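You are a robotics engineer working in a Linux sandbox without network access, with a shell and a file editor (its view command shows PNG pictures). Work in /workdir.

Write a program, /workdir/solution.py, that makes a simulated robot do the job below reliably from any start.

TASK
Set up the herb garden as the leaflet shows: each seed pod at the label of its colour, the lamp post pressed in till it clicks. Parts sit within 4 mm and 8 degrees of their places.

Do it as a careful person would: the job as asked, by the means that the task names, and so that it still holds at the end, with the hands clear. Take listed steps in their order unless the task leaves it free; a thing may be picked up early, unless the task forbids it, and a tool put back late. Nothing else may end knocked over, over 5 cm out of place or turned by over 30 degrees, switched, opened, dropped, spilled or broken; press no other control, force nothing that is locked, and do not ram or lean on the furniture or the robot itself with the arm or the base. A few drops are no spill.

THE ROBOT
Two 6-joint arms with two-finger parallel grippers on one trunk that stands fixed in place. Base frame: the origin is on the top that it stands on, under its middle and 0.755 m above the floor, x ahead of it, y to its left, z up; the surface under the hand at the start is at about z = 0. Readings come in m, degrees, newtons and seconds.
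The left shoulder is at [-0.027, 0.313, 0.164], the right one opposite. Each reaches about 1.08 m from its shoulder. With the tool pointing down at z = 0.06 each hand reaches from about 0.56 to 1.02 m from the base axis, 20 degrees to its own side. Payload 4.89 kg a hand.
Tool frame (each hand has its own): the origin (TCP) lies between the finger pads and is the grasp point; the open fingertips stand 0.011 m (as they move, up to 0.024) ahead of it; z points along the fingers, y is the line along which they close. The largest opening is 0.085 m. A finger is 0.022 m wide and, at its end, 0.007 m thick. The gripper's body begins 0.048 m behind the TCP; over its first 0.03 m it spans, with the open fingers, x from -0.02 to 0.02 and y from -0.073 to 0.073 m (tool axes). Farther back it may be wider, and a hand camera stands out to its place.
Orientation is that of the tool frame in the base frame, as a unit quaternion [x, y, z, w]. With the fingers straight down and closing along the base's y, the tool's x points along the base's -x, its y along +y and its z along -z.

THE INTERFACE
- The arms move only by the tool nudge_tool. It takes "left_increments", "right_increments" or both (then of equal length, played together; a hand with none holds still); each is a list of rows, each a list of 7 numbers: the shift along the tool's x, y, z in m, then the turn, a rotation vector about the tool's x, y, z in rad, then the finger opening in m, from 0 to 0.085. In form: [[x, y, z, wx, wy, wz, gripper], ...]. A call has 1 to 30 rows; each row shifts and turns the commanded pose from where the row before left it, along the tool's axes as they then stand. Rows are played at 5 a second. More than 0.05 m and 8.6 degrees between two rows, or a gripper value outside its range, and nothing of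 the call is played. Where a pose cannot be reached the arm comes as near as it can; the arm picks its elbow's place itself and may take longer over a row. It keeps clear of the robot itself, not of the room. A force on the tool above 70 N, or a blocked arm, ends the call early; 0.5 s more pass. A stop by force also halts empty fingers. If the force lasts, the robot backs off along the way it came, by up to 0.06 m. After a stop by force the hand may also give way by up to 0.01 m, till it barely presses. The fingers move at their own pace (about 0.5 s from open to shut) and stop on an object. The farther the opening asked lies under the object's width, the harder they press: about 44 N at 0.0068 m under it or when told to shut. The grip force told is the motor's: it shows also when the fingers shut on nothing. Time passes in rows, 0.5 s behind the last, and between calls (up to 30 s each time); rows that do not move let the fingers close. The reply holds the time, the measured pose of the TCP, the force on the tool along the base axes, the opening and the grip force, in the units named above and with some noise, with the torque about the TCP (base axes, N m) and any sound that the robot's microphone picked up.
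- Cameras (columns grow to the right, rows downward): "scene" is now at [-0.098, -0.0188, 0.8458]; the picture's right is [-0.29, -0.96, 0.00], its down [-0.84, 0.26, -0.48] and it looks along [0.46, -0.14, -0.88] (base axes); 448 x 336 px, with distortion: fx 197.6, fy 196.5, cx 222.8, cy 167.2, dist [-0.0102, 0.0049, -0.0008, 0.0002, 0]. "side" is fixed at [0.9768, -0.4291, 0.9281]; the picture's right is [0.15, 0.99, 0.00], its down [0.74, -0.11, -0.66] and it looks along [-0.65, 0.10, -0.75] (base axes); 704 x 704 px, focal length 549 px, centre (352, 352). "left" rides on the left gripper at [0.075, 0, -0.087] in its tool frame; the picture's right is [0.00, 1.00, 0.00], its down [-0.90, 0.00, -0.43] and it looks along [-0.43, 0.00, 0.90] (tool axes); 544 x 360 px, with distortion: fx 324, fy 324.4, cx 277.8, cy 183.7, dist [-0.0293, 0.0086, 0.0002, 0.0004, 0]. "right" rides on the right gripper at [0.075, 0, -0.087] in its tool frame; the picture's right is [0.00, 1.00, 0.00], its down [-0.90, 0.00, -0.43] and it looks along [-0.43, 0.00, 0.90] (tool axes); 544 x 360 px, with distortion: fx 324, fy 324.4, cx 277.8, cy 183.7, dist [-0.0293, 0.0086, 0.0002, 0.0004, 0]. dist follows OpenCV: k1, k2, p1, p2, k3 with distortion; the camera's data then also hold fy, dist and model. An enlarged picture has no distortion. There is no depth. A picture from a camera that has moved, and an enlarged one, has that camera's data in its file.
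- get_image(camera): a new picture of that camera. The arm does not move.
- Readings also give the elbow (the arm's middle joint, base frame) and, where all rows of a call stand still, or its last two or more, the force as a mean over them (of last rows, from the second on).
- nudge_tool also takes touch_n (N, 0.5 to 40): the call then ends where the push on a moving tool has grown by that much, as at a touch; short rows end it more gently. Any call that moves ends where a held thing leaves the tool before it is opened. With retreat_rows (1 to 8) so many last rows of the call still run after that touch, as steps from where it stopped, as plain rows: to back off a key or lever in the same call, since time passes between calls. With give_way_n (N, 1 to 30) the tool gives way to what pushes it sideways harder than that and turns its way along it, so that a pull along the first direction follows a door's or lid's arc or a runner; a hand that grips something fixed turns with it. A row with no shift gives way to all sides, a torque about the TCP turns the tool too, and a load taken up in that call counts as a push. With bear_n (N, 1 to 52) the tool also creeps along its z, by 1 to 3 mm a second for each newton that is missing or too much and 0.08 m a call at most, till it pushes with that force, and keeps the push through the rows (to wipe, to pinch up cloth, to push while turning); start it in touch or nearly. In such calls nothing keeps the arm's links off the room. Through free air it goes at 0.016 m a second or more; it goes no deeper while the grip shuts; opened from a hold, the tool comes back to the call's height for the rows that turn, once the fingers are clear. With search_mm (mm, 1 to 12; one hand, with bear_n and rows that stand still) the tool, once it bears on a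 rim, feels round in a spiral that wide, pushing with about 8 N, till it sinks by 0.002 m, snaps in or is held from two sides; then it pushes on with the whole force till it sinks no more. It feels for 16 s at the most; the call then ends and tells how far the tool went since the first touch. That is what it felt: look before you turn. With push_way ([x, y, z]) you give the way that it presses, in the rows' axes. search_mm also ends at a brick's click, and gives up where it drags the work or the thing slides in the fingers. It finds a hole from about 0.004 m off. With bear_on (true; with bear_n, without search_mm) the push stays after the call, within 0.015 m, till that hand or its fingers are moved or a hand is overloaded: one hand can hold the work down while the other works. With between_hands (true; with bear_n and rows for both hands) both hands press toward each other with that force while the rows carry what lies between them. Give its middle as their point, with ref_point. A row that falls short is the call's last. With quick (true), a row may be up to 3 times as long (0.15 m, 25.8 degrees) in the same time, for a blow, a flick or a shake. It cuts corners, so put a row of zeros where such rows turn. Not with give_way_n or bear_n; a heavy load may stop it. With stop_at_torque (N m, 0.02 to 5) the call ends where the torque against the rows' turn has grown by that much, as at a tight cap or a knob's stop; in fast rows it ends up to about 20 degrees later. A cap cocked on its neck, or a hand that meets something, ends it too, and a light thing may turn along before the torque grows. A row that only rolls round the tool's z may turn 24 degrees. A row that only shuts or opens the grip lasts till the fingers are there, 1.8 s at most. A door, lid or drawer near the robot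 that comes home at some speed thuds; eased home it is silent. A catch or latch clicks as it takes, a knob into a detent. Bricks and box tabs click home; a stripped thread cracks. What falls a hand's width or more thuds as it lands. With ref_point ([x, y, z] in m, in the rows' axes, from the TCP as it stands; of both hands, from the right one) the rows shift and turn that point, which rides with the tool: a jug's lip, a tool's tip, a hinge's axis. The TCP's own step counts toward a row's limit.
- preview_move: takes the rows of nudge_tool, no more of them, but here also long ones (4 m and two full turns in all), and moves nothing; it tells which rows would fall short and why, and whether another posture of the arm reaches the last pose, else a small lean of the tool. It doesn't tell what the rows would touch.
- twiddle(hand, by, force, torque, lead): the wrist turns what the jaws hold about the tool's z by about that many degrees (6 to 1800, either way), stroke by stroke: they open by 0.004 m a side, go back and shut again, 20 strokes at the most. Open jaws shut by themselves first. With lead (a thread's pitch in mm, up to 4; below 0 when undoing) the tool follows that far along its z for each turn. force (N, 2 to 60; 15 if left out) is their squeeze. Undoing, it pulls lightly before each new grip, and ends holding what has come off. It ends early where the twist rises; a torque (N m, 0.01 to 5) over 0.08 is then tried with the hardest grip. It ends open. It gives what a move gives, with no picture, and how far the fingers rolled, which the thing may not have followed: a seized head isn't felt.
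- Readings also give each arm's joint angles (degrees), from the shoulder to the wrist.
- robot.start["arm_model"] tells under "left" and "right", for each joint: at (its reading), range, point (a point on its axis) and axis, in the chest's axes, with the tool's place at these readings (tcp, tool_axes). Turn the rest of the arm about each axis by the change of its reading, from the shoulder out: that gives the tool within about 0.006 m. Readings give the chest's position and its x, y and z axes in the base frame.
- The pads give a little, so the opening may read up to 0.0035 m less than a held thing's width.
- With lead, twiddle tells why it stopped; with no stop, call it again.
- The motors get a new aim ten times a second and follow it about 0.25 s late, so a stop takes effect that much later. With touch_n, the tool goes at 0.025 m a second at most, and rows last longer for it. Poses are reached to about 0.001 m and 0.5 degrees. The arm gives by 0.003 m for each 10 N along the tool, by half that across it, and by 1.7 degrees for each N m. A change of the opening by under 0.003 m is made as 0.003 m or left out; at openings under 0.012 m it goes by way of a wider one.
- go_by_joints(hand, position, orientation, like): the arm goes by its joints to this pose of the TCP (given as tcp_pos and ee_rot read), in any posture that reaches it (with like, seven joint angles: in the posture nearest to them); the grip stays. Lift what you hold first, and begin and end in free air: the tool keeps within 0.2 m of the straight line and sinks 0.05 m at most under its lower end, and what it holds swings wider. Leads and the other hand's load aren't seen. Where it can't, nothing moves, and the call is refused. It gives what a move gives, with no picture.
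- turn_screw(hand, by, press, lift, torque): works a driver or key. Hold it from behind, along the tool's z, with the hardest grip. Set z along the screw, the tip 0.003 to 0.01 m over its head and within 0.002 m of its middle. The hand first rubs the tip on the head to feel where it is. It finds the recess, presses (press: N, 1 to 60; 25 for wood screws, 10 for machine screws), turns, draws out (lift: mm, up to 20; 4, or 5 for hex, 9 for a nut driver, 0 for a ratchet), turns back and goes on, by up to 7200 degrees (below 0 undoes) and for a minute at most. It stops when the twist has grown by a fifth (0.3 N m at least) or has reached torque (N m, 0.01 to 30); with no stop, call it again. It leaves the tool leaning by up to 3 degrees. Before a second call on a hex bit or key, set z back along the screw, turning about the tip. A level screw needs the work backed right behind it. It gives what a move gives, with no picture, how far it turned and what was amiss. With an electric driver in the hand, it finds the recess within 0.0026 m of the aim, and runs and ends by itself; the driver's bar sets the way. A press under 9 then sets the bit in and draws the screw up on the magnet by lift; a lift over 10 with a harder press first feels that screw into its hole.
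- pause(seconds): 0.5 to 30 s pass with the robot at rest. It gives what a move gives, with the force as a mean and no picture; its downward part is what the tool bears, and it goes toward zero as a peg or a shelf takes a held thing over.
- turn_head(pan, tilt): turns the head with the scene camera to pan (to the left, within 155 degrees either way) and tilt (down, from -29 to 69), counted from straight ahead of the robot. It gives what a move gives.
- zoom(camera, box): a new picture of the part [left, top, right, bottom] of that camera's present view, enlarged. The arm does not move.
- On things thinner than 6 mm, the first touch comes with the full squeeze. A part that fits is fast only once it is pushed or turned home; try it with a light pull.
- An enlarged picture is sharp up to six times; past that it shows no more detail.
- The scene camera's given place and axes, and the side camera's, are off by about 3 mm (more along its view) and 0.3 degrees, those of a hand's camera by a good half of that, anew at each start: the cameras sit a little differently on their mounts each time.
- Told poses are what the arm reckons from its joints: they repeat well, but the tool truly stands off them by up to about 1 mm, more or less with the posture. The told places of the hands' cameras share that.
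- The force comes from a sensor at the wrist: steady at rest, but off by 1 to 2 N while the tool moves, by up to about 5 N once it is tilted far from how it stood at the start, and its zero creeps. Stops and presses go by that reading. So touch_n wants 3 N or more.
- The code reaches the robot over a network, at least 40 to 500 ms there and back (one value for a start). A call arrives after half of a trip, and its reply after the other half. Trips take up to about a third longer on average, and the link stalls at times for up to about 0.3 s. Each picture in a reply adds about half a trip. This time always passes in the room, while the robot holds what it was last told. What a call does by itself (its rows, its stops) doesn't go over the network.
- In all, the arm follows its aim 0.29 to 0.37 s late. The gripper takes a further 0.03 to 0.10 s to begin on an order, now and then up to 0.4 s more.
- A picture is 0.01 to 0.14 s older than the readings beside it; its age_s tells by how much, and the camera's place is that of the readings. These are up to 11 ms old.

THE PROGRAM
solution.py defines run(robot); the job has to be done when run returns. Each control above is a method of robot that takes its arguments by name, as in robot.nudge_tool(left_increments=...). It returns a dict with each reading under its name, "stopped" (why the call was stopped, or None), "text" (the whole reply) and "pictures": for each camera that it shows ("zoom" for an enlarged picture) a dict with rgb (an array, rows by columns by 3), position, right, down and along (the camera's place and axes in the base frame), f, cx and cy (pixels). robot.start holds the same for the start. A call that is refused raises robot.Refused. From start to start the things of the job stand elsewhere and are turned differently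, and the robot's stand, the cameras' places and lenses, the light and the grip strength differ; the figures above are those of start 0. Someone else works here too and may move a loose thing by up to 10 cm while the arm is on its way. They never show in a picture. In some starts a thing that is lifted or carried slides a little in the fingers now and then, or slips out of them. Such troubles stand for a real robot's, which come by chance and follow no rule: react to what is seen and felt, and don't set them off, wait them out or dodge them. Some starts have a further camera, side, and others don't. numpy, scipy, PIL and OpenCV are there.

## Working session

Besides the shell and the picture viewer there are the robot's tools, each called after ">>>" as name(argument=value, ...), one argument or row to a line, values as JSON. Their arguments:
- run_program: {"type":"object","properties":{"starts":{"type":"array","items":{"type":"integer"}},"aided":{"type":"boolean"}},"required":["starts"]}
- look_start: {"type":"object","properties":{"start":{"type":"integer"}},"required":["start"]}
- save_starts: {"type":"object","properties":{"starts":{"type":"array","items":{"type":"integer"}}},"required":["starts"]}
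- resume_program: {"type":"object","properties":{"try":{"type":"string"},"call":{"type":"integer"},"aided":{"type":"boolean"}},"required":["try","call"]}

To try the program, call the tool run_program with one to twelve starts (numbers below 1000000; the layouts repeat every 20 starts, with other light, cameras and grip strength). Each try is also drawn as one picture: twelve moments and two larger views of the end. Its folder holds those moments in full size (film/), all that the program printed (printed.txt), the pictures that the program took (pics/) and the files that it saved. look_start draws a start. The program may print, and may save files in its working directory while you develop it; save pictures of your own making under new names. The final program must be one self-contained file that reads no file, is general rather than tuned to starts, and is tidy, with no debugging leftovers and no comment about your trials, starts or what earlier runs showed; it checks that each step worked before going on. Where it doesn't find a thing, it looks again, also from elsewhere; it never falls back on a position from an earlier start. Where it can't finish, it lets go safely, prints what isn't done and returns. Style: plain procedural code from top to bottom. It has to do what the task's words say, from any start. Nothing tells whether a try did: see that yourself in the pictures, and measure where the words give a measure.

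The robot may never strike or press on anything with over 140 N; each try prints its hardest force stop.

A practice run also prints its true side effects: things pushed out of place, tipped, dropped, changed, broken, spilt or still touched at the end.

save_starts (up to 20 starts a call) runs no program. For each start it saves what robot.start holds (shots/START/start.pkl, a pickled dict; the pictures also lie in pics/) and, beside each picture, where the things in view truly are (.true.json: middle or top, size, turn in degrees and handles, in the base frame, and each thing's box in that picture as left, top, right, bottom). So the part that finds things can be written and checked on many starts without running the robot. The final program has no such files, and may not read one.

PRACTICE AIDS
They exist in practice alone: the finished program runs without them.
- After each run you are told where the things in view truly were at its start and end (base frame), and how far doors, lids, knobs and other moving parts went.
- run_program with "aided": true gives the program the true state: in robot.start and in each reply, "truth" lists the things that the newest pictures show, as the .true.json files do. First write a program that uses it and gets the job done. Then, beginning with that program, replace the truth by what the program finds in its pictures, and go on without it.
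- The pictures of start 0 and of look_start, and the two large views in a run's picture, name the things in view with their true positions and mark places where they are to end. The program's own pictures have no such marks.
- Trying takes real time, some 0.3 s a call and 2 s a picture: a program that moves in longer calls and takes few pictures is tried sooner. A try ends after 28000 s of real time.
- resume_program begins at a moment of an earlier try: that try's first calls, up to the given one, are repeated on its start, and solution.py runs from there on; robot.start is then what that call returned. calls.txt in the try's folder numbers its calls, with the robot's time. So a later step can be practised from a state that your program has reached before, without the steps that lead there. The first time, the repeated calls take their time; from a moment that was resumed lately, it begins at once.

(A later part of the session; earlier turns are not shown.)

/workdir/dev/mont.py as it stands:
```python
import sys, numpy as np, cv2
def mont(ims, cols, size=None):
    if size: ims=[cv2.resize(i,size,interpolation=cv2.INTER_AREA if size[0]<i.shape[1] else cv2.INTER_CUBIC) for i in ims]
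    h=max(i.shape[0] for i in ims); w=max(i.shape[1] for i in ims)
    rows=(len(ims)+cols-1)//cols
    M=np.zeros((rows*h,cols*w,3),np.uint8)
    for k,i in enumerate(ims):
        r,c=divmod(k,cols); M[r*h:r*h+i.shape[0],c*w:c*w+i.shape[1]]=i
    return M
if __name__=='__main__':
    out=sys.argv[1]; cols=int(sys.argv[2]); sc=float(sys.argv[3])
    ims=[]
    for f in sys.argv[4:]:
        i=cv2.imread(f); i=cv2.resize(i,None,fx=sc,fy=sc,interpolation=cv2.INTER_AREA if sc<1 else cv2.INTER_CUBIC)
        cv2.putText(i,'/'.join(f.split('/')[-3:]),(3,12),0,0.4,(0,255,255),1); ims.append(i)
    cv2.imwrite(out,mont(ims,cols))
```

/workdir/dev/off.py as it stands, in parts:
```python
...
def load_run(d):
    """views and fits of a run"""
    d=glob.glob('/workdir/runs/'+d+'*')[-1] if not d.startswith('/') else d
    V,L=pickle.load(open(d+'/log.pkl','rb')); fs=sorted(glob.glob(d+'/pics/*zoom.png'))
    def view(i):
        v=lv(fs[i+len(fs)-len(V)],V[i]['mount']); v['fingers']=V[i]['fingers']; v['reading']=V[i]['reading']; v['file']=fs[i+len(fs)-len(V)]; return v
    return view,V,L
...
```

```bash
cd /workdir && cat src/b_motion.py && cat src/c_task.py
```

```text
# ---------------------------------------------------------------- arms and cameras

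SIDES = {"left": 1, "right": -1}
WRIST_BACK, WRIST_ASIDE = 242, 134
WIDE = 85
NOMINAL_CAMERA = pose((75, 0, -87)) @ pose(pitch=-25.59) @ pose(yaw=90)
state = {}


def begin(robot):
    start = robot.start
    if RESUME: state.update(robot=robot, reading=robot.pause(seconds=0.5)); return  # dbg
    state.update(robot=robot, reading=start, lens=start["pictures"], mount={hand: np.eye(4) for hand in SIDES},
                 opening={hand: WIDE for hand in SIDES}, loose=[], placed={}, stands=[])
    state["aim"] = {hand: measured(hand) for hand in SIDES}
    state["base"] = {hand: 1000 * np.add(start["arm_model"][hand]["point"][0], start["chest position"])[:2]
                     for hand in SIDES}


def measured(hand):
    result = pose(1000 * np.array(state["reading"][hand + "_tcp_pos"]))
    result[:3, :3] = Rotation.from_quat(state["reading"][hand + "_ee_rot"]).as_matrix()
    return result


def width_of(hand):
    return 1000 * state["reading"][hand + "_width"]


def tool(point, yaw=0, lean=0):
    """A hand that points down. With a lean it tips about its closing line, the wrist away from the camera."""
    return pose(point, yaw, lean) @ np.diag([-1.0, 1, -1, 1])


def from_base(hand, frame):
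    return carried(frame, (0, 0, -WRIST_BACK))[:2] - state["base"][hand]


def arm_bearing(hand, frame):
    x, y = from_base(hand, frame)
    return np.degrees(np.arctan2(y, x) + SIDES[hand] * np.arcsin(min(1, WRIST_ASIDE / np.hypot(x, y))))


def wrist_turn(hand, frame):
    """How far the last joint stands from the middle of its range."""
    return wrapped(np.degrees(np.arctan2(-frame[0, 1], frame[1, 1])) - arm_bearing(hand, frame))


def rows_through(hand, targets, opening, stride, turn=8.0, rest=1):
    """Rows that lead through the targets: round the arm's base, and turning the way that the last joint allows."""
    rows, here = [], state["aim"][hand]
    for target in targets:
        first, path = here, []
        spin = (wrist_turn(hand, target) + arm_bearing(hand, target)
                - wrist_turn(hand, first) - arm_bearing(hand, first))
        tip = np.r_[0, 0, 0, untwist(inverse(pose(yaw=spin) @ first) @ target)[3:]]
        near, far = (complex(*from_base(hand, frame)) for frame in (first, target))
        for count in itertools.count(1):
            path = [first]
            for share in np.arange(1, count + 1) / count:
                onward = pose(yaw=share * spin) @ first @ twist(share * tip)
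                wrist = near * (far / near) ** share
                onward[:2, 3] += (wrist.real, wrist.imag) - from_base(hand, onward)
                onward[2, 3] = first[2, 3] + share * (target[2, 3] - first[2, 3])
                path.append(onward)
            steps = np.array([untwist(inverse(one) @ other) for one, other in zip(path, path[1:])])
            if (np.linalg.norm(steps.reshape(-1, 2, 3), axis=2) <= (stride, turn)).all() and abs(spin) <= count * turn:
                break
        rows += np.c_[steps[:, :3] / 1000, np.radians(steps[:, 3:]), np.full(count, opening / 1000)].tolist()
        rows += [[0.0] * 6 + [opening / 1000]] * rest
        here = target
    return rows


def play(hand, rows, **options):
    """Play rows, and draw the pose that is taken to be commanded toward the measured one.
    Returns whether all rows ran without a stop."""
    done = True
    for first in range(0, len(rows), 30):
        state["reading"] = state["robot"].nudge_tool(**{hand + "_increments": rows[first:first + 30]}, **options)
        if state["reading"]["stopped"] or "out of reach" in state["reading"]["text"]:
            done = False
            break
    shift, turn = untwist(inverse(state["aim"][hand]) @ measured(hand)).reshape(2, 3)
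    state["aim"][hand] = state["aim"][hand] @ twist(np.r_[shift * (0.6 if done and np.linalg.norm(shift) < 1.5 else 1),
                                                          turn * (0.3 if np.linalg.norm(turn) < 0.8 else 1)])
    return done


def move(hand, *targets, opening=None, stride=40, **options):
    """Move through the targets, by so many mm a row. Returns whether the hand got there."""
    if opening is not None:
        state["opening"][hand] = opening
    rows = rows_through(hand, targets, state["opening"][hand], stride)
    state["aim"][hand] = targets[-1]
    return play(hand, rows, **options)


def set_fingers(hand, opening):
    state["opening"][hand] = opening
    play(hand, [[0.0] * 6 + [opening / 1000]] * 3)


def reachable(hand, targets):
    rows = rows_through(hand, targets, state["opening"][hand], 130, turn=45, rest=0)
    try:
        return "every row is in reach" in state["robot"].preview_move(**{hand + "_increments": rows})["text"]
    except state["robot"].Refused:
        return False


def camera_of(hand):
    return measured(hand) @ NOMINAL_CAMERA @ state["mount"][hand]


def look(hand, points=None, margin=25):
    """A view from the hand's camera: all of it, or enlarged round the given points."""
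    lens = state["lens"][hand]
    size = np.array(lens["rgb"].shape[1::-1], float)
    middle, half = size / 2, size / 2
    if points is not None:
        pixels = project(dict(eye=camera_of(hand), f=lens["f"], centre=np.array([lens["cx"], lens["cy"]])), points)
        low, high = pixels.min(0) - margin, pixels.max(0) + margin
        half = size / 2 * np.clip(((high - low) / size).max(), 0.2, 1)
        middle = np.clip((low + high) / 2, half, size - half)
    window = [int(round(value)) for value in (*(middle - half), *(middle + half))]
    shot = state["robot"].zoom(camera=hand, box=window)["pictures"]["zoom"]
    fingers = solids_at(np.array([box(*b) for b in finger_boxes(width_of(hand))]), measured(hand))
    return make_view(shot, state["mount"][hand], fingers)


def viewing(point, distance, yaw, lean=25.59):
    """The hand's pose at which its camera looks at the point from that far. By default it looks straight down."""
    camera = tool((0, 0, 0), yaw, lean) @ NOMINAL_CAMERA
    return tool(np.array(point) - distance * camera[:3, 2] - camera[:3, 3], yaw, lean)


def in_reach(hand, frame):
    return 255 < np.linalg.norm(from_base(hand, frame)) < 800 and abs(wrist_turn(hand, frame)) < 165


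def turn_between(hand, one, other):
    return abs(wrist_turn(hand, one) + arm_bearing(hand, one) - wrist_turn(hand, other) - arm_bearing(hand, other))


def way_over(start, end, height):
    """The poses of a way that rises to the height, crosses and comes down."""
    if apart(start, end) < 12 and np.linalg.norm(untwist(inverse(start) @ end)[3:]) < 10:
        return [end]
    return ([raised(start, height - start[2, 3])] * bool(start[2, 3] < height - 1)
            + [raised(end, height - end[2, 3])] * bool(end[2, 3] < height - 1) + [end])


def travel(hand, end, height, opening=None):
    return move(hand, *way_over(state["aim"][hand], end, height), opening=opening)


def park(hand):
    x, y = state["base"][hand] + ((270, 140) if hand == "left" else (140, -500))
    travel(hand, tool((x, y, 350)), 330)


def stand_over(hand, point, distance, yaws, lean=25.59):
    """Bring the camera to look at the point, with the first of these turns of the hand that the arm reaches."""
    for slant in (lean, lean + 12, lean - 12):
        for yaw in yaws:
            target = viewing(point, distance, yaw, slant)
            way = way_over(state["aim"][hand], target, 260)
            if in_reach(hand, target) and reachable(hand, way) and move(hand, *way):
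                return True
    return False


def near_turns(hand, yaw=None):
    """Turns of the hand all round, beginning with the given or the present one."""
    if yaw is None:
        yaw = np.degrees(np.arctan2(-state["aim"][hand][0, 1], state["aim"][hand][1, 1]))
    return [yaw + step for step in sorted(range(-150, 181, 30), key=abs)]


# ---------------------------------------------------------------- finding things

TRAY = 6
DECK = 70
CLEAR = 0.5
FACES = {"basket": np.vstack([ring(13, 46, 5), ring(10, 46, 5)]), "pod": ring(8, 56, 3), "gauge": ring(4, 65, 2),
         "dome": ring(9, 34, 3), "circulator": rectangle(-16, 16, -11, 11, 28, 3), "tank": ring(20, 4, 9),
         "post": rectangle(-6, 6, -4, 4, 190, 1.5), "deck": line((-120, -15, 11), (60, -15, 11), 20),
         "lamp": line((-120, -55, 31), (120, -55, 31), 20)}


def paint(view, frame, points):
    return sample(view["smooth"], project(view, carried(frame, points[:, :3]))[None])


def colours(view, frame, points):
    """Hue, saturation and brightness at points of a part."""
    return cv2.cvtColor(paint(view, frame, points), cv2.COLOR_RGB2HSV)[0]


def hue_of(shades):
    """The hue of the stronger colours among these."""
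    return np.degrees(np.angle((shades[:, 1] ** 3 * np.exp(1j * np.radians(shades[:, 0]))).sum()))


def stands_out(view, kind, frame):
    """Whether a part's top is of one colour, and differs from what lies round it."""
    within, without = (paint(view, frame, FACES[kind][:, :3] * scale)[0] for scale in (1, (1.6, 1.8, 1)))
    scatter = np.linalg.norm(within - np.median(within, axis=0), axis=1)
    return np.percentile(np.linalg.norm(within - without, axis=1), 25) > max(12, np.percentile(scatter, 75))


def looks_like(view, kind, frame):
    if inside(view, project(view, carried(frame, FACES[kind][:, :3]))).mean() < 0.4 + 0.5 * (SHAPES[kind]["size"] < 99):
        return False
    shades = colours(view, frame, FACES[kind])
    hue, (saturation, value) = hue_of(shades), np.median(shades[:, 1:], axis=0)
    if kind == "basket":
        return np.percentile(shades[:, 2], 10) < 80 and saturation < 0.5
    if kind == "pod":
        return saturation > 0.18 and value > 90 and colours(view, frame, ring(1.5, 56, 1))[:, 2].mean() < 0.85 * value
    if kind == "gauge":
        return abs(hue - 27) < 18 and saturation > 0.3 and value > 150
    if kind == "circulator":
        return value < 180 and saturation < (0.15 if 55 < hue < 170 else 0.36) and stands_out(view, kind, frame)
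    if kind == "post":
        return value > 120 and saturation < 0.2 and stands_out(view, kind, frame)
    return saturation < 0.3 and value > 90


def solids_of(parts):
    return np.concatenate([NOTHING] + [solids_at(SHAPES[part["kind"]]["solids"], part["frame"]) for part in parts])


def clearance(points, solids):
    """How near the points come to the solids."""
    if len(solids) == 0:
        return np.inf
    return ((points @ solids[..., :3].reshape(-1, 3).T).reshape(len(points), *solids.shape[:2])
            - solids[..., 3]).max(2).min()


def assembly():
    """The tank and all that is in place."""
    parts = [dict(kind="tank", frame=state["tank"])] if "tank" in state else []
    return parts + [dict(kind=kind, frame=state[base] @ offset) for kind, base, offset in state["placed"].values()]


def corners(kind, frame, margin=0):
    size = SHAPES[kind]["size"] + margin
    return carried(frame, list(itertools.product((-size, size), (-size, size), (0, SHAPES[kind]["height"]))))


def search(view, kind, floor, known):
    """The parts of a kind that a picture shows, beside the known things, the clearest first."""
    solids, hits, big = solids_of(known), [], SHAPES[kind]["size"] > 100
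    for rough in scan(view, kind, floor, 8 if big else 60):
        body = carried(rough, np.vstack([FACES[kind][:, :3] - (0, 0, 2), (0, 0, 2)]))
        if clearance(body, solids) > 0:
            frame, quality = fit(view, kind, rough, STANDING, 9 if big else 3.5)
            if quality > LEAST[kind] - 0.1 and looks_like(view, kind, frame):
                frame, quality = fit(view, kind, frame, STANDING, 1.0, solids)
                hits.append(dict(kind=kind, frame=frame, quality=quality,
                                 hue=hue_of(colours(view, frame, FACES[kind]))))
    found = []
    for hit in sorted(hits, key=lambda entry: -entry["quality"]):
        if hit["quality"] > LEAST[kind] and all(apart(hit["frame"], other["frame"]) > 1.5 * SHAPES[kind]["size"]
                                                for other in found):
            found.append(hit)
    return found


def parts_in(view, kinds):
    found = []
    for kind in kinds:
        found += search(view, kind, TRAY, found + assembly())[:5 if kind in KINDS["right"] else 1]
    for p in found * bool(state.get('talk')): dbg('seen', p['kind'], p['frame'][:3, 3], yaw_of(p['frame']), p['quality'], p['hue'])  # dbg
    return found


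LEAST = {"tank": 0.7, "deck": 0.68, "lamp": 0.7, "post": 0.4, "gauge": 0.42, "circulator": 0.42, "basket": 0.48,
         "pod": 0.48, "dome": 0.45}
KINDS = {"left": ("deck", "lamp", "post", "gauge", "circulator"), "right": ("basket", "pod", "dome")}


def spot(view, kind, guess, slack, others, rise=1.0):
    """Find a part within so many mm of where it is expected."""
    part = SHAPES[kind]
    pitch = max(1.0, slack / 12)
    turn = np.degrees(1.5 * pitch / part["size"])
    yaws = np.arange(-4, 5) * turn if part["period"] else [0]
    rough = sweep(view, kind, [guess @ pose(yaw=yaw) for yaw in yaws], grid(slack, pitch), pitch, others, 3)
    fits = [fit(view, kind, frame, (2, 2, rise, 0.1, 0.1, 3), 1.5 * pitch, others) for frame in [guess] + rough]
    return max(fits, key=lambda hit: hit[1] + 0.06 * (hit is fits[0]))


def find_tank(hand):
    """Search the table for the tank."""
    for x, y in ((330, -100), (330, 100), (330, -300), (450, -100), (220, -100)):
        if stand_over(hand, (x, y, 0), 470, near_turns(hand, 0)):
            hits = search(look(hand), "tank", 0, [])
            if hits:
                state["tank"] = hits[0]["frame"]
                return
    raise RuntimeError("the tank was not found")


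def calibrate(hand):
    """Work out how the camera sits on the hand, from views of the tank or its deck from several sides."""
    kind = "deck" if "deck" in state else "tank"
    bearing = arm_bearing(hand, tool(state[kind][:3, 3]))
    others = solids_of([part for part in assembly() if part["kind"] not in ("tank", "deck")])
    sights = []
    for turn, lean, distance, aside in ((0, 25, 400, 40), (-100, 8, 300, -30), (20, 0, 300, 0), (110, 30, 300, 30)):
        middle = carried(state[kind], (aside, 0, SHAPES[kind]["height"]))
        if stand_over(hand, middle, distance, near_turns(hand, bearing + turn), lean):
            view = look(hand)
            frame, quality = spot(view, kind, state[kind], 8, others, 3)
            frame, quality = fit(view, kind, frame, (5, 5, 5, 0.5, 0.5, 2), 1.0, others)
            dbg('cal view', untwist(inverse(state[kind]) @ frame), quality)  # dbg
            if quality > 0.55:
                points, normals, offsets, found, _ = nearest_edges(view, kind, frame, 0.7, others)
                sights.append((view, carried(inverse(frame), points), normals, found,
                               (project(view, points) * normals).sum(1) + offsets))
    if len(sights) < 3:
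        return False
    spread, total = np.array([2, 2, 2, 0.25, 0.25, 0.25, 20, 20, 0.5, 0.05, 0.05, 10]), np.zeros(12)
    pivot, frame = pose(state[kind][:3, 3]), state[kind]
    for tolerance in (5, 2, 1, 0.5, 0.3):
        rows, offsets = [], []
        for view, model, normals, _, seen in sights:
            view["eye"], points = view["told"] @ twist(total[:6]), carried(frame, model)
            rows.append(np.c_[-leverage(view, points, normals, view["eye"]), leverage(view, points, normals, pivot)])
            offsets.append(seen - (project(view, points) * normals).sum(1))
        offsets, found = np.concatenate(offsets), np.concatenate([sight[3] for sight in sights])
        total += solve(np.vstack(rows), offsets, found, tolerance, total, spread)
        frame = pivot @ twist(total[6:]) @ inverse(pivot) @ state[kind]
    dbg('cal', hand, total, np.median(abs(offsets[found])))  # dbg
    if np.median(abs(offsets[found])) > 0.5:
        return False
    state["mount"][hand], state[kind] = twist(total[:6]), frame
    return True


def survey(hand, kind, hue=None):
    """Look over the loose parts, from more places if need be, and return one of this kind (and hue)."""
    x, y = state["store"][hand]
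    side = SIDES[hand]
    for dx, dy, yaw in ((0, 0, 0), (0, -120 * side, 90), (0, 120 * side, -90), (120, 0, 0), (-120, 0, 0)):
        if stand_over(hand, (x + dx, y + dy, 0), 450, near_turns(hand, yaw + 45 * (1 + side))):
            state["loose"][hand] = parts_in(look(hand), [k for k in KINDS[hand] if k not in state["placed"]])
            fitting = [part for part in state["loose"][hand] if part["kind"] == kind
                       and (hue is None or abs(wrapped(part["hue"] - hue)) < 24)]
            if fitting:
                return max(fitting, key=lambda part: part["frame"][0, 3])
    return None


# ---------------------------------------------------------------- taking and placing

# Where the fingertips reach down to, the width there, the play to each side, the squeeze, and the hand's turns.
ALL_ROUND = range(0, 360, 15)
GRIPS = {
    "circulator": dict(tips=(0, 0, 29), width=10.2, play=6, squeeze=11, yaws=ALL_ROUND),
    "deck": dict(tips=(0, -46, 12.5), width=18, play=7, squeeze=18, yaws=(0, 180)),
    "gauge": dict(tips=(0, 0, 51), width=18.8, play=7, squeeze=7, yaws=ALL_ROUND),
    "basket": dict(tips=(0, 0, 37.8), width=34.8, play=5, squeeze=5, yaws=ALL_ROUND),
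    "pod": dict(tips=(0, 0, 46), width=24.9, play=6, squeeze=4, yaws=ALL_ROUND),
    "dome": dict(tips=(0, 0, 10), width=40, play=5, squeeze=4, yaws=ALL_ROUND),
    "post": dict(tips=(0, 0, 158), width=12, play=9, squeeze=12, yaws=(0, 180)),
    "lamp": dict(tips=(0, -8, 16), width=22.7, play=7, squeeze=22, yaws=(90, 270)),
}


def grip_on(kind, yaw, lean):
    """The hand's pose in the part's frame. A leaning hand takes the part nearer to its pads' lower corner."""
    aside = min(4, lean / 5)
    point = np.add(GRIPS[kind]["tips"], (0, 0, (11 - aside) * np.sin(np.radians(lean))))
    return tool(point, yaw, lean) @ pose((aside, 0, -fingertip(GRIPS[kind]["width"])))


def hand_points(opening):
    boxes = [(b, 4) for b in finger_boxes(opening)] + [((-38, 38, -65, 65, -150, -48), 12),
                                                      ((45, 105, -30, 30, -120, -70), 12)]
    return np.vstack([box_edges(*b, pitch)[:, :3] for b, pitch in boxes])


def room_for(frame, points, solids):
    """How near a hand at this pose comes to the things about it."""
    near = solids[(solids[..., :3] @ frame[:3, 3] - solids[..., 3]).max(1) < 130]
    return min(clearance(carried(frame, points), near), 8)


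def carry_height(kind, grip):
    tallest = max(part["frame"][2, 3] + SHAPES[part["kind"]]["height"] for part in assembly())
    return (215 if kind in KINDS["left"] else tallest + 20) + grip[2, 3]


def plan(hand, part, goal):
    """Choose the grip on the part and the hand's pose at the goal: in reach, with room and with little turning."""
    kind, grips = part["kind"], GRIPS[part["kind"]]
    points = hand_points(grips["width"] + 2 * grips["play"])
    points = points[points[:, 2] < fingertip(grips["width"]) - 2]
    solids = solids_of([other for other in state["loose"][hand] + assembly() if other is not part])
    period = SHAPES[kind]["period"]
    options = []
    for lean in (0, 10, 20, 30):
        ends = []
        for frame in (part["frame"], goal):
            hands = {yaw: frame @ grip_on(kind, yaw, lean) for yaw in grips["yaws"]}
            ends.append({yaw: (at, room_for(at, points, solids)) for yaw, at in hands.items() if in_reach(hand, at)})
        for (yaw, (pick, room)), (other_yaw, (put, other_room)) in itertools.product(*(e.items() for e in ends)):
            if period == 0 or (yaw - other_yaw) % period == 0:
                turning = turn_between(hand, state["aim"][hand], pick) + turn_between(hand, pick, put)
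                cost = turning / 120 + lean / 8 - min(room, other_room) - 0.3 * (room + other_room)
                options.append((cost, grip_on(kind, yaw, lean), pick, put, lean, room, other_room))
    for _, grip, pick, put, *info in sorted(options, key=lambda option: option[0])[:40]:
        height = carry_height(kind, grip)
        if reachable(hand, way_over(state["aim"][hand], pick, height) + way_over(pick, put, height)):
            dbg('plan', kind, 'at', part['frame'][:3, 3], 'lean, room', np.array(info), 'turns', wrist_turn(hand, pick), wrist_turn(hand, put))  # dbg
            return grip, put @ inverse(grip)
        dbg('unreachable', pick[:3, 3], put[:3, 3], info)  # dbg
    return None, None


def holding(hand, kind):
    return state["reading"][hand + "_grip_force"] > 4 and abs(width_of(hand) - GRIPS[kind]["width"] + 1) < 4


def take(hand, part, goal):
    """Grasp a part. Returns its pose in the hand and its pose at the goal, or None."""
    kind, grips = part["kind"], GRIPS[part["kind"]]
    opening = grips["width"] + 2 * grips["play"]
    hover = SHAPES[kind]["height"] - grips["tips"][2] + 30
    others = solids_of([other for other in state["loose"][hand] + assembly() if other is not part])
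    grip, goal = plan(hand, part, goal)
    if grip is None:
        return None
    travel(hand, raised(part["frame"] @ grip, hover), carry_height(kind, grip), opening + 20)
    view = look(hand, corners(kind, part["frame"], 8))
    frame, quality = spot(view, kind, part["frame"], 8, others, 3)
    dbg('hover', kind, frame[:3, 3], 'moved', untwist(inverse(part['frame']) @ frame), quality)  # dbg
    if quality < 0.45 or not looks_like(view, kind, frame):
        return None
    frame[2, 3] = TRAY
    frame, quality = fit(view, kind, frame, (5, 5, 0.1, 0.1, 0.1, 3), 2, others)
    dbg('pinned', frame[:3, 3], quality)  # dbg
    pick = frame @ grip
    move(hand, raised(pick, hover - 20), opening=opening)
    if not move(hand, pick, stride=5, touch_n=6):
        move(hand, raised(pick, hover))
        return None
    set_fingers(hand, max(0, grips["width"] - grips["squeeze"]))
    dbg('grip', width_of(hand), state['reading'][hand + '_grip_force'], untwist(inverse(pick) @ measured(hand)), state['reading'][hand + '_wrist_force'])  # dbg
    if not holding(hand, kind):
        set_fingers(hand, opening)
        move(hand, raised(pick, hover))
        return None
    held = inverse(measured(hand)) @ frame
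    held[1, 3] -= carried(held, grips["tips"])[1]
    move(hand, raised(pick, 20), stride=8)
    return held, goal


def held_pose(hand, view, kind, held):
    """Where the part sits in the hand, as the picture shows it: it may have slid or turned between the pads."""
    at = measured(hand)
    pads, guess = at @ pose((0, 0, fingertip(width_of(hand)) - 8)), at @ held
    step = np.degrees(1.3 / max(SHAPES[kind]["size"], SHAPES[kind]["height"]))
    spins = np.arange(-15, 16, 2.5) if kind == "circulator" else [0]
    starts = [pads @ twist((0, 0, 0, 0, swing, spin)) @ inverse(pads) @ guess
              for swing in np.arange(-(14 // step), 14 // step + 1) * step for spin in spins]
    rough = sweep(view, kind, starts, grid(8, 1, at[:3, 0], at[:3, 2]), 1, view["fingers"], 3)
    spread = (2, 0.3, 1, 0.3, 3, 3 if kind == "circulator" else 0.5)
    fits = [fit(view, kind, frame, spread, 1.5, pivot=pads) for frame in [guess] + rough]
    frame, quality = max(fits, key=lambda hit: hit[1] + 0.05 * (hit is fits[0]))
    dbg('in hand', untwist(inverse(pads) @ frame @ inverse(guess) @ pads), np.array([f[1] for f in fits]))  # dbg
    return inverse(at) @ frame, quality


def lower(hand, held, goal, entry):
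    """Line the held part up over its goal and lower it till it rests. Returns how high it stays."""
    clear = True
    for height in (entry + 5, entry + 2):
        clear = clear and move(hand, raised(goal, height) @ inverse(held), stride=2.5, touch_n=4)
        dbg('  at', height, untwist(inverse(goal) @ measured(hand) @ held), state['reading'][hand + '_wrist_force'])  # dbg
    for height, stride, touch in [(entry - 4, 1.3, 5)] + [(4, 5, 7)] * (entry > 12) + [(-2.5, 1.3, 4)]:
        drop = height - (inverse(goal) @ measured(hand) @ held)[2, 3]
        clear = clear and move(hand, raised(state["aim"][hand], drop), stride=stride, touch_n=touch)
        dbg('  at', height, untwist(inverse(goal) @ measured(hand) @ held), state['reading'][hand + '_wrist_force'])  # dbg
    return (inverse(goal) @ measured(hand) @ held)[2, 3]


def put(hand, kind, held, goal, base, entry):
    """Bring the held part over its place, correct by sight and lower it in. Returns how high it stays."""
    offset = inverse(state[base]) @ goal
    height = carry_height(kind, inverse(held))
    above = goal @ inverse(held)
    if kind == "deck":
        above = shifted(above, 90 * goal[:3, 1] + 60 * above[:3, 0])
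    travel(hand, raised(above, height - above[2, 3]), height)
    if not holding(hand, kind):
        return None
    view = look(hand)
    held, quality = held_pose(hand, view, kind, held)
    fixed = [part for part in assembly() if part["kind"] not in ("tank", base)]
    frame, quality = spot(view, base, state[base], 8, solids_of([dict(kind=kind, frame=measured(hand) @ held)] + fixed))
    dbg('base', base, untwist(inverse(state[base]) @ frame), quality)  # dbg
    state[base] = frame
    goal = state[base] @ offset
    if SHAPES[kind]["period"] == 0:
        goal = pose(goal[:3, 3], yaw_of(measured(hand) @ held))
    travel(hand, raised(goal, entry + 8) @ inverse(held), height)
    mark, place = MARKS[kind]
    view = look(hand, corners(kind, raised(goal, entry), 12))
    held, quality = held_pose(hand, view, kind, held)
    if mark:
        others = solids_of([dict(kind=kind, frame=measured(hand) @ held)] + fixed)
        guess = state[base] @ place
        if kind == "lamp":
            guess = assembly()[-1]["frame"]
        frame, quality = spot(view, mark, guess, 4, others, 0.3)
        dbg('mark', mark, untwist(inverse(guess) @ frame), quality)  # dbg
        if quality > 0.45:
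            goal = frame @ inverse(guess) @ goal
    return lower(hand, held, goal, entry)


MARKS = {"circulator": ("pen", pose((*PEN, 0))), "deck": (None, None), "gauge": ("deck", pose()),
         "basket": ("deck", pose()), "pod": ("deck", pose()), "dome": ("deck", pose()),
         "post": ("socket", pose((*SOCKET, -DECK))), "lamp": ("post", pose())}


def let_go(hand, kind):
    set_fingers(hand, GRIPS[kind]["width"] + 2 * GRIPS[kind]["play"])
    move(hand, raised(state["aim"][hand], SHAPES[kind]["height"] - GRIPS[kind]["tips"][2] + 30), stride=15)


def install(hand, name, kind, base, offset, entry, hue=None):
    if name in state["placed"]: return  # dbg
    print(name)
    part = survey(hand, kind, hue)
    if part is None:
        raise RuntimeError(f"the {name} was not found")
    taken = take(hand, part, state[base] @ offset)
    if taken is None:
        raise RuntimeError(f"the {name} could not be taken")
    height = put(hand, kind, *taken, base, entry)
    if height is None or height > 5:
        raise RuntimeError(f"the {name} did not go in")
    let_go(hand, kind)
    move(hand, raised(state["aim"][hand], 40), opening=WIDE)
    view = look(hand, corners(kind, state[base] @ offset, 20))
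    frame, quality = spot(view, kind, state[base] @ offset, 5, solids_of(assembly()), 3)
    dbg('check', untwist(inverse(state[base] @ offset) @ frame), quality)  # dbg
    state["placed"][name] = kind, base, offset
    if kind == "deck":
        state["deck"] = frame
        state["placed"][name] = kind, "deck", pose()
    checkpoint(name)  # dbg


def run(robot):
    begin(robot)
    state.update(loose={hand: [] for hand in SIDES}, store={"left": (375, 150), "right": (390, -465)})
    restore()  # dbg
    if "gauge" not in state["placed"]:
        park("right")
        find_tank("left")
        calibrate("left")
        install("left", "circulator", "circulator", "tank", pose((*PEN, 7.5)), 7.5)
        install("left", "deck", "deck", "tank", pose((0, 0, DECK)), 6)
        install("left", "gauge", "gauge", "deck", pose((*GAUGE_HOLE, 11 - 50)), 50)
    if "dome 1" not in state["placed"]:
        park("left")
        calibrate("right")
        install("right", "basket 1", "basket", "deck", pose((*HOLES[0], 11 - 34)), 34)
        install("right", "pod 1", "pod", "deck", pose((*HOLES[0], 11 - 32)), 45, 115)
        install("right", "dome 1", "dome", "deck", pose((*HOLES[0], 14)), 21)
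```

```bash
cd /workdir && cat dev/debug.py dev/off.py dev/show.py dev/dims.py dev/t2.py; ls runs
```

```text
# ---- debug hooks (dev only)
import pickle, time
np.set_printoptions(precision=2, suppress=True, linewidth=200)
LOG = []; VIEWS = []
_make_view, _fit, _play, _run = make_view, fit, play, run
def make_view(shot, mount, fingers):
    v = _make_view(shot, mount, fingers); v['id'] = len(VIEWS)
    VIEWS.append(dict(mount=mount, fingers=fingers, told=v['told'], f=shot['f'], cx=shot['cx'], reading={k: x for k, x in state['reading'].items() if k not in ('pictures', 'text', 'arm_model')}))
    return v
def fit(view, kind, frame, spread, reach=2.0, others=NOTHING, pivot=None):
    r = _fit(view, kind, frame, spread, reach, others, pivot)
    LOG.append(dict(view=view['id'], kind=kind, guess=frame, result=r[0], q=r[1], others=others, spread=spread, reach=reach, pivot=pivot))
    return r
def play(hand, rows, **options):
    ok = _play(hand, rows, **options); r = state['reading']
    extra = [l for l in r['text'].split('\n') if not l.startswith(('left_', 'right_', 'chest', 'head pan', 'time_s', 'left joints', 'right joints', 'truth'))]
    if extra: print('    [%s t=%.0f]' % (hand, r['time_s']), np.array(r[hand + '_tcp_pos']) * 1000, r[hand + '_wrist_force'], ' | '.join(extra).replace("; the commanded pose now lies on the row's line, as far along as the tool got", '').replace('the force on the tool changed by as much as was asked', 'TOUCH')[:330])
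    return ok
def dbg(*a): print('  .', *[np.round(x, 2) if isinstance(x, (float, np.ndarray, np.floating)) else x for x in a], '(v%d)' % (len(VIEWS) - 1))
RESUME = None
def checkpoint(name):
    d = {k: v for k, v in state.items() if k not in ('robot', 'reading')}
    d['lens'] = {h: dict(rgb=np.zeros(state['lens'][h]['rgb'].shape[:2] + (0,)), f=state['lens'][h]['f'], cx=state['lens'][h]['cx'], cy=state['lens'][h]['cy']) for h in SIDES}
    pickle.dump(d, open('cp_%s.pkl' % name.replace(' ', ''), 'wb')); print('  CP', name, 't=%.1f' % state['reading']['time_s'])
def restore():
    if RESUME:
        import base64; state.update(pickle.loads(base64.b64decode(RESUME)))
def run(robot):
    try: _run(robot)
    finally:
        pickle.dump((VIEWS, LOG), open('log.pkl', 'wb'))
        print('END cpu', round(time.process_time()), 'views', len(VIEWS))
import sys,json,glob,time,pickle
import numpy as np, cv2
np.set_printoptions(precision=2,suppress=True,linewidth=170)
exec(''.join(open('/workdir/src/'+f).read() for f in ('a_vision.py','b_motion.py','c_task.py')))
def dbg(*a): print('  .', *[np.round(x, 2) if isinstance(x, (float, np.ndarray, np.floating)) else x for x in a])
sys.path.insert(0,'/workdir/dev')
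from mont import mont
NOM=np.eye(4); NOM[:3,3]=(75,0,-87); NOM[:3,:3]=np.c_[[0,1,0],[-0.902,0,-0.4319],[-0.4319,0,0.902]]; NOM[:3,:3]=Rotation.from_matrix(NOM[:3,:3]).as_matrix()
def lv(f,mount=np.eye(4),w=85):
    c=json.load(open(f[:-4]+'.json')); rgb=cv2.imread(f)[...,::-1].copy()
    if 'dist' in c:
        K=np.array([[c['f'],0,c['cx']-.5],[0,c['fy'],c['cy']-.5],[0,0,1]]); K2=K.copy(); K2[1,1]=K[0,0]
        rgb=cv2.undistort(rgb,K,np.array(c['dist']),None,K2)
    c['rgb']=rgb
    v=make_view(c,mount,NOTHING); v['rgb']=rgb
    v['fingers']=solids_at(np.array([box(*b) for b in finger_boxes(w)]),v['told']@inverse(NOM)); return v
def overlay(v,items,sc=2,crop=None,size=None):
    im=cv2.resize(np.ascontiguousarray(v['rgb'][...,::-1]),None,fx=sc,fy=sc,interpolation=cv2.INTER_CUBIC); al=[]
    for it in items:
        kind,T=it[:2]; oth=it[3] if len(it)>3 else NOTHING
        P,n,o,f,s=nearest_edges(v,kind,T,0.6,oth); u=project(v,P); ok=f&(abs(o)<np.maximum(.8,.5*s)); al.append(u)
        for p,k in zip(u,ok): cv2.circle(im,tuple(np.round((p+.5)*sc-.5).astype(int)),1,(255,0,255) if k else (0,255,255),-1)
        if len(it)>2 and len(u) and not crop: cv2.putText(im,str(it[2]),tuple(np.round(u.mean(0)*sc).astype(int)),0,0.45,(255,255,0),1)
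    if crop and len(np.vstack(al)):
        u=np.vstack(al); lo=np.maximum(u.min(0)*sc-crop,0).astype(int); hi=(u.max(0)*sc+crop).astype(int); im=im[lo[1]:hi[1],lo[0]:hi[0]].copy()
    if size: s=size/max(im.shape[:2]); im=cv2.resize(im,None,fx=s,fy=s,interpolation=cv2.INTER_AREA)
    if crop and len(items[0])>2: cv2.putText(im,str(items[0][2]),(2,12),0,0.42,(255,255,0),1)
    return im
def load_run(d):
    """views and fits of a run"""
    d=glob.glob('/workdir/runs/'+d+'*')[-1] if not d.startswith('/') else d
    V,L=pickle.load(open(d+'/log.pkl','rb')); fs=sorted(glob.glob(d+'/pics/*zoom.png'))
    def view(i):
        v=lv(fs[i+len(fs)-len(V)],V[i]['mount']); v['fingers']=V[i]['fingers']; v['reading']=V[i]['reading']; v['file']=fs[i+len(fs)-len(V)]; return v
    return view,V,L
import os
if os.path.exists('/workdir/tmp/a.png'): os.remove('/workdir/tmp/a.png')
state.update(placed={})
# show.py RUN views(comma) [cols] [scale] [raw] : last/best fit of each kind in each view
from off import *
view,V,L=load_run(sys.argv[1]); ims=[]; sc=float(sys.argv[4]) if len(sys.argv)>4 else 1.2
for i in map(int,sys.argv[2].split(',')):
    v=view(i); best={}
    for e in L:
        if e['view']==i and (e['kind'] not in best or e['q']>=best[e['kind']]['q']-0.03): best[e['kind']]=e
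    im=overlay(v,[] if len(sys.argv)>5 else [(k,e['result'],'%s%.2f'%(k[:2],e['q']),e['others']) for k,e in best.items()],sc=sc); cv2.putText(im,'v%d t%.0f'%(i%len(V),v['reading']['time_s']),(2,14),0,0.5,(0,255,255),1); ims.append(im)
cv2.imwrite('/workdir/tmp/a.png',mont(ims,int(sys.argv[3]) if len(sys.argv)>3 else 3))
from off import *
from scipy.optimize import least_squares
def refine(kind,make,p0,obs,spread=(20,20,.02,.01,.01,10),names=None):
    """make(p)->shape ; obs=[(view,frame,others)] ; alternately fit poses and params (joint GN with per-view pose)"""
    p=np.array(p0,float); frames=[o[1] for o in obs]; spread=np.array(spread,float); n=len(p)
    for it,reach in enumerate((1.5,1.2,1,.8,.6,.5,.5)):
        SHAPES[kind]=make(p); A=np.eye(n)*4.; b=np.zeros(n); qs=[]
        for i,(v,_,oth) in enumerate(obs):
            frames[i],q=fit(v,kind,frames[i],spread,reach,oth); qs.append(q); T=frames[i]
            P,N,O,F,S=nearest_edges(v,kind,T,reach,oth)
            if len(P)<10: continue
            J=[]
            for k in range(n):
                d=p.copy(); d[k]+=.01; SHAPES[kind]=make(d); Q,_=outline(v,kind,T,oth); SHAPES[kind]=make(p)
                near=np.linalg.norm(P[:,None]-Q[None],axis=2); j=near.argmin(1); J.append(((project(v,Q[j])-project(v,P))*N).sum(1)/.01*(near.min(1)<.05))
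            J=np.array(J).T/S[:,None]; R=leverage(v,P,N,pose(T[:3,3]))/S[:,None]; o=O/S; w=F/(1+(o/(.4*reach))**2)*25
            H=R.T*w@R+np.diag(spread**-2); C=J.T*w@R
            A+=J.T*w@J-C@np.linalg.solve(H,C.T); b+=J.T*w@o-C@np.linalg.solve(H,R.T*w@o)
        p+=np.linalg.solve(A,b)
    SHAPES[kind]=make(p); print(kind,'params',p,'+-',np.sqrt(np.diag(np.linalg.inv(A))),'q',np.array(qs)); return frames
def tcp(v,h='left'):
    r=v['reading']; T=pose(1000*np.array(r[h+'_tcp_pos'])); T[:3,:3]=Rotation.from_quat(r[h+'_ee_rot']).as_matrix(); return T
def best(L,i,k): return max([e for e in L if e['view']==i and e['kind']==k],key=lambda e:e['q'])
from off import *
def truth(k):
    out=[]; seen=set()
    for f in sorted(glob.glob(f'/workdir/shots/{k%20}/pics/*.true.json')):
        for t in json.load(open(f))['things']:
            key=(t['name'],tuple(t['centre']))
            if key not in seen: seen.add(key); out.append(t)
    return out
def rep(v,kinds,tr,known):
    found=[]; s=[]; t=time.time()
    for kind in kinds:
        r=search(v,kind,0 if kind=='tank' else 6,found+known); found+=r[:5 if kind in KINDS['right'] else 1]; s.append('|'+kind[:4])
        for p in r[:7]:
            d=min([np.linalg.norm(np.array(t['centre'][:2])*1000-p['frame'][:2,3]) for t in tr if kind in t['name']]+[999])
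            s.append('%s%.2f'%('[%.0f]'%d if d<15 else '(%.0f,%.0f)'%tuple(p['frame'][:2,3]),p['quality']))
    print(' '.join(s),'%.0fs'%(time.time()-t)); return found
if __name__=='__main__':
  for k in map(int,sys.argv[1].split(',')):
    tr=truth(k); fs=sorted(glob.glob(f'/workdir/runs/007_start{k}/pics/*zoom.png')); print('== start',k)
    tank=rep(lv(fs[1]),['tank'],tr,[])[:1]; rep(lv(fs[0]),KINDS['left'],tr,tank); rep(lv(fs[2]),KINDS['right'],tr,tank)
    if k==1:
        view,V,L=load_run('008_start0'); tr=truth(0); tank=rep(view(0),['tank'],tr,[])
        for i in(5,6): rep(view(i),KINDS['left'],tr,tank)
002_start0
003_start0
004_start0
005_start0
006_start0
007_start1
007_start10
007_start11
007_start12
007_start15
007_start17
007_start19
007_start3
007_start6
007_start9
008_start0
009_start0
010_start0
011_start0
012_start0
013_start0
```

```bash
cd /workdir && cat runs/013_start0/printed.txt | cut -c1-220 | tail -75; python3 dev/show.py 013 25,26,27,28,29,30,31,32,33 3 0.9
```

```text
  CP deck t=129.7
gauge
  . plan gauge at [315.91  67.36   6.03] lean, room [0. 8. 4.] turns 66.09 75.04 (v10)
  . hover gauge [314.83  66.66   7.97] moved [-1.08 -0.7   1.94 -0.02 -0.03  0.  ] 0.66 (v11)
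  . pinned [315.47  66.99   6.01] 0.62 (v11)
  . grip 18.6 35.5 [-0.4  -0.52 -0.41  0.04  0.05  0.1 ] [0.0, 0.8, -0.3] (v11)
  . in hand [ 0.12 -0.03 -0.72 -0.53 -1.04 -0.03] [0.75 0.65 0.77 0.72] (v12)
  . base deck [ 0.37 -0.33 -0.02  0.02  0.03 -0.12] 0.85 (v12)
  . in hand [-0.55 -0.43  0.83 -0.15  0.09 -0.01] [0.81 0.71 0.81 0.63] (v13)
  . mark deck [ 0.21  0.62  0.02 -0.    0.05  0.03] 0.94 (v13)
  .   at 55 [ 0.23 -0.09 55.45  0.05 -0.07 -0.02] [0.5, 0.2, 0.1] (v13)
  .   at 52 [ 0.13 -0.11 51.55  0.05 -0.07 -0.02] [0.5, 0.5, 0.6] (v13)
  .   at 46 [ 0.01 -0.04 46.75  0.05 -0.07 -0.02] [0.4, 0.4, 0.1] (v13)
  .   at 4 [ 0.22 -0.03  3.95  0.05 -0.07 -0.02] [0.4, 0.6, -0.4] (v13)
    [left t=165] [ 312.4 -240.9  106.9] [-0.3, 0.4, 0.6] stopped in row 6 (left hand): TOUCH
  .   at -2.5 [ 0.34 -0.1   0.55  0.05 -0.07 -0.02] [-0.3, 0.4, 0.6] (v13)
  . check [0.02 0.92 0.53 0.01 0.   0.01] 0.84 (v14)
  CP gauge t=169.9
  . cal view [ 0.72 -0.54  2.22 -0.11 -0.05 -0.11] 0.89 (v15)
  . cal view [-0.68 -0.8   2.02  0.12 -0.11 -0.19] 0.92 (v16)
  . cal view [ 1.35 -1.33  2.05  0.18 -0.13 -0.14] 0.89 (v17)
  . cal view [ 0.29  0.03  2.15 -0.07 -0.05 -0.17] 0.94 (v18)
  . cal right [-0.08  0.5   2.25  0.02  0.05 -0.05 -0.34 -0.31  0.05 -0.02 -0.01 -0.1 ] 0.19 (v18)
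basket 1
  . plan basket at [ 503.16 -379.91    5.89] lean, room [0.   8.   7.19] turns 12.33 -35.36 (v19)
  . hover basket [ 502.81 -380.      6.96] moved [-0.35 -0.08  1.07 -0.01  0.01  0.  ] 0.89 (v20)
  . pinned [ 503.19 -380.02    6.11] 0.86 (v20)
  . grip 35.0 24.7 [ 0.28 -0.1   0.21 -0.13 -0.11 -0.11] [-0.5, 0.0, 0.5] (v20)
  . in hand [ 0.63  0.14 -1.02  0.09  0.52 -0.  ] [0.85 0.81 0.82 0.83] (v21)
  . base deck [-0.16 -0.45  0.72 -0.01 -0.01 -0.06] 0.96 (v21)
  . in hand [-0.35  0.33  0.24  0.06 -0.29 -0.  ] [0.9  0.9  0.87 0.87] (v22)
  . mark deck [ 0.    0.34  0.02 -0.01 -0.    0.08] 0.43 (v22)
  .   at 39 [ 0.26  0.89 39.18  0.18 -0.02  0.  ] [-1.0, 0.4, 0.5] (v22)
  .   at 36 [ 0.24 -0.21 36.18  0.18 -0.02  0.  ] [-0.6, -0.1, 0.7] (v22)
  .   at 30 [ 0.04  0.1  29.58  0.18 -0.02  0.  ] [-0.6, -0.6, 0.4] (v22)
  .   at 4 [ 0.34 -0.11  3.58  0.18 -0.02  0.  ] [-0.9, 0.2, 0.8] (v22)
    [right t=229] [336.4 -45.3 108. ] [-1.0, 0.4, 0.8] stopped in row 6 (right hand): TOUCH
  .   at -2.5 [ 0.34 -0.01  0.68  0.18 -0.02  0.  ] [-1.0, 0.4, 0.8] (v22)
  . check [ 0.62  0.09  0.92  0.01 -0.01  0.  ] 0.8 (v23)
  CP basket 1 t=233.8
pod 1
  . plan pod at [ 439.19 -464.78    6.13] lean, room [0.   8.   4.28] turns 27.25 -50.46 (v24)
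  . hover pod [ 438.13 -464.94    7.92] moved [-1.06 -0.16  1.78  0.03  0.09 -0.01] 0.95 (v25)
  . pinned [ 438.8  -464.9     6.04] 0.95 (v25)
  . grip 24.7 16.8 [ 0.11  0.05 -0.56  0.04  0.09  0.14] [-0.3, 0.0, 0.5] (v25)
  . in hand [ 0.34 -0.02 -0.59  0.19  0.1  -0.  ] [0.82 0.82 0.8  0.79] (v26)
  . base deck [ 0.06  0.03 -0.18  0.02 -0.02  0.01] 0.94 (v26)
  . in hand [-0.29  0.2  -0.04  0.18  0.08 -0.  ] [0.89 0.89 0.89 0.9 ] (v27)
  . mark deck [ 0.11  0.56 -0.03 -0.02  0.    0.08] 0.4 (v27)
  .   at 50 [-0.62 -0.73 50.08 -0.23  0.21  0.  ] [-1.2, -0.5, 0.8] (v27)
  .   at 47 [ 0.38 -0.72 46.58 -0.28 -0.37 -0.  ] [-1.1, 0.1, 1.0] (v27)
  .   at 41 [ 0.17 -0.67 41.28 -0.28 -0.37 -0.  ] [-1.2, -0.2, 0.7] (v27)
  .   at 4 [ 0.77 -0.63  4.08 -0.28 -0.37 -0.  ] [-0.7, 0.1, 0.9] (v27)
    [right t=265] [336.1 -45.2 121.9] [-0.9, -0.3, 1.2] stopped in row 4 (right hand): TOUCH
  .   at -2.5 [ 0.68 -0.66  2.88 -0.28 -0.37 -0.  ] [-0.9, -0.3, 1.2] (v27)
  . check [-0.47 -1.58  7.09  0.01 -0.   -0.  ] 0.77 (v28)
  CP pod 1 t=269.1
dome 1
  . plan dome at [ 503.37 -550.61    6.09] lean, room [0 8 8] turns 33.25 -35.46 (v29)
  . hover dome [ 501.39 -549.76   10.36] moved [-1.98  0.85  4.27  0.   -0.04  0.01] 0.9 (v30)
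  . pinned [ 503.03 -549.88    6.01] 0.58 (v30)
  . grip 42.2 25.6 [-0.01  0.09  0.    0.35  0.07  0.01] [-1.1, -0.2, 0.6] (v30)
  . in hand [ 1.32  0.51 -2.75  0.15 -0.27  0.04] [0.87 0.86 0.72 0.68] (v31)
  . base deck [-0.28  0.04  0.19 -0.01 -0.   -0.03] 0.97 (v31)
  . in hand [ 0.42 -0.16 -1.01  0.01  0.38 -0.01] [0.81 0.8  0.8  0.79] (v32)
  . mark deck [ 0.07 -0.09  0.06  0.    0.   -0.14] 0.31 (v32)
  .   at 26 [ 0.31  0.31 26.    0.19  0.04  0.01] [-0.6, -0.2, 0.1] (v32)
  .   at 23 [ 0.09 -0.48 22.6   0.19  0.04  0.01] [-1.0, -0.1, 0.1] (v32)
  .   at 17 [-0.8  -0.06 18.    0.19  0.04  0.01] [-0.2, -0.3, 0.7] (v32)
  .   at 4 [ 0.09 -0.74  3.5   0.07  0.04  0.01] [-0.7, 0.4, 0.6] (v32)
    [right t=300] [338.1 -45.2 116.6] [-0.4, 0.5, 1.1] stopped in row 3 (right hand): TOUCH
  .   at -2.5 [ 0.19 -0.59  3.5   0.19  0.04  0.01] [-0.4, 0.5, 1.1] (v32)
  . check [ 0.8   3.85 -2.25 -0.01 -0.01 -0.01] 0.72 (v33)
  CP dome 1 t=305.0
END cpu 18 views 34
```

View /workdir/tmp/a.png

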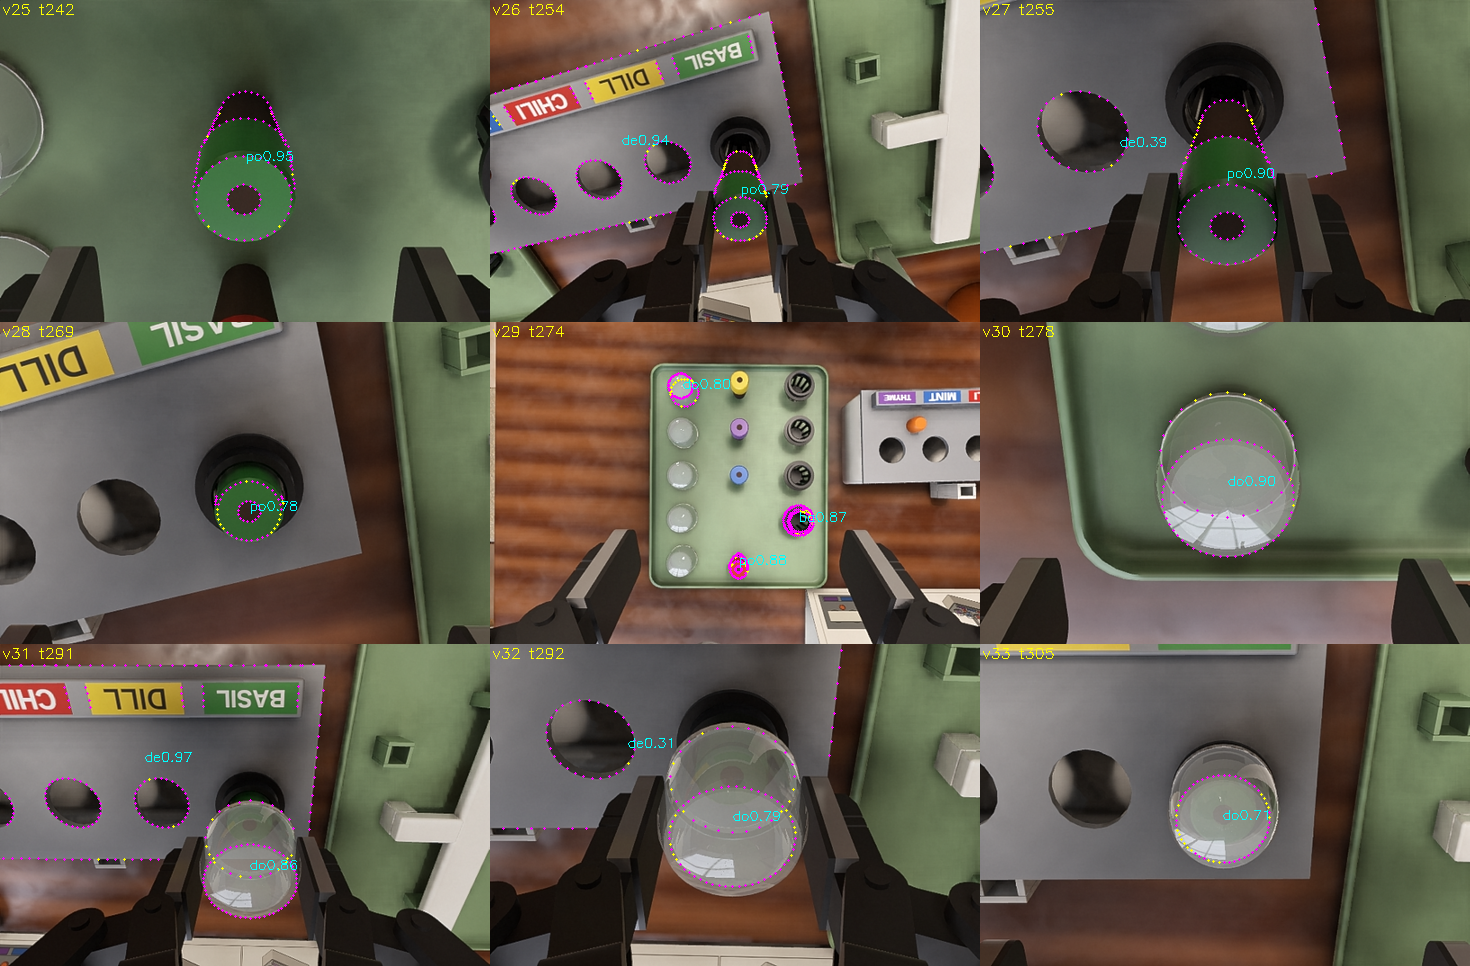

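```bash
cd /workdir && cat > dev/t9.py <<'E'
from off import *
view,V,L=load_run('013')
ims=[]
for i,(a,b,c,d) in ((30,(160,50,390,290)),(32,(160,50,390,290)),(33,(160,70,390,310)),(25,(160,70,390,310)),(27,(160,70,390,310)),(28,(160,70,390,310))):
    v=view(i); ims.append(cv2.resize(v['rgb'][b:d,a:c,::-1],None,fx=2.1,fy=2.1,interpolation=cv2.INTER_CUBIC))
cv2.imwrite('/workdir/tmp/a.png',mont(ims,3))
E
python3 dev/t9.py
```

```text
(no output)
```

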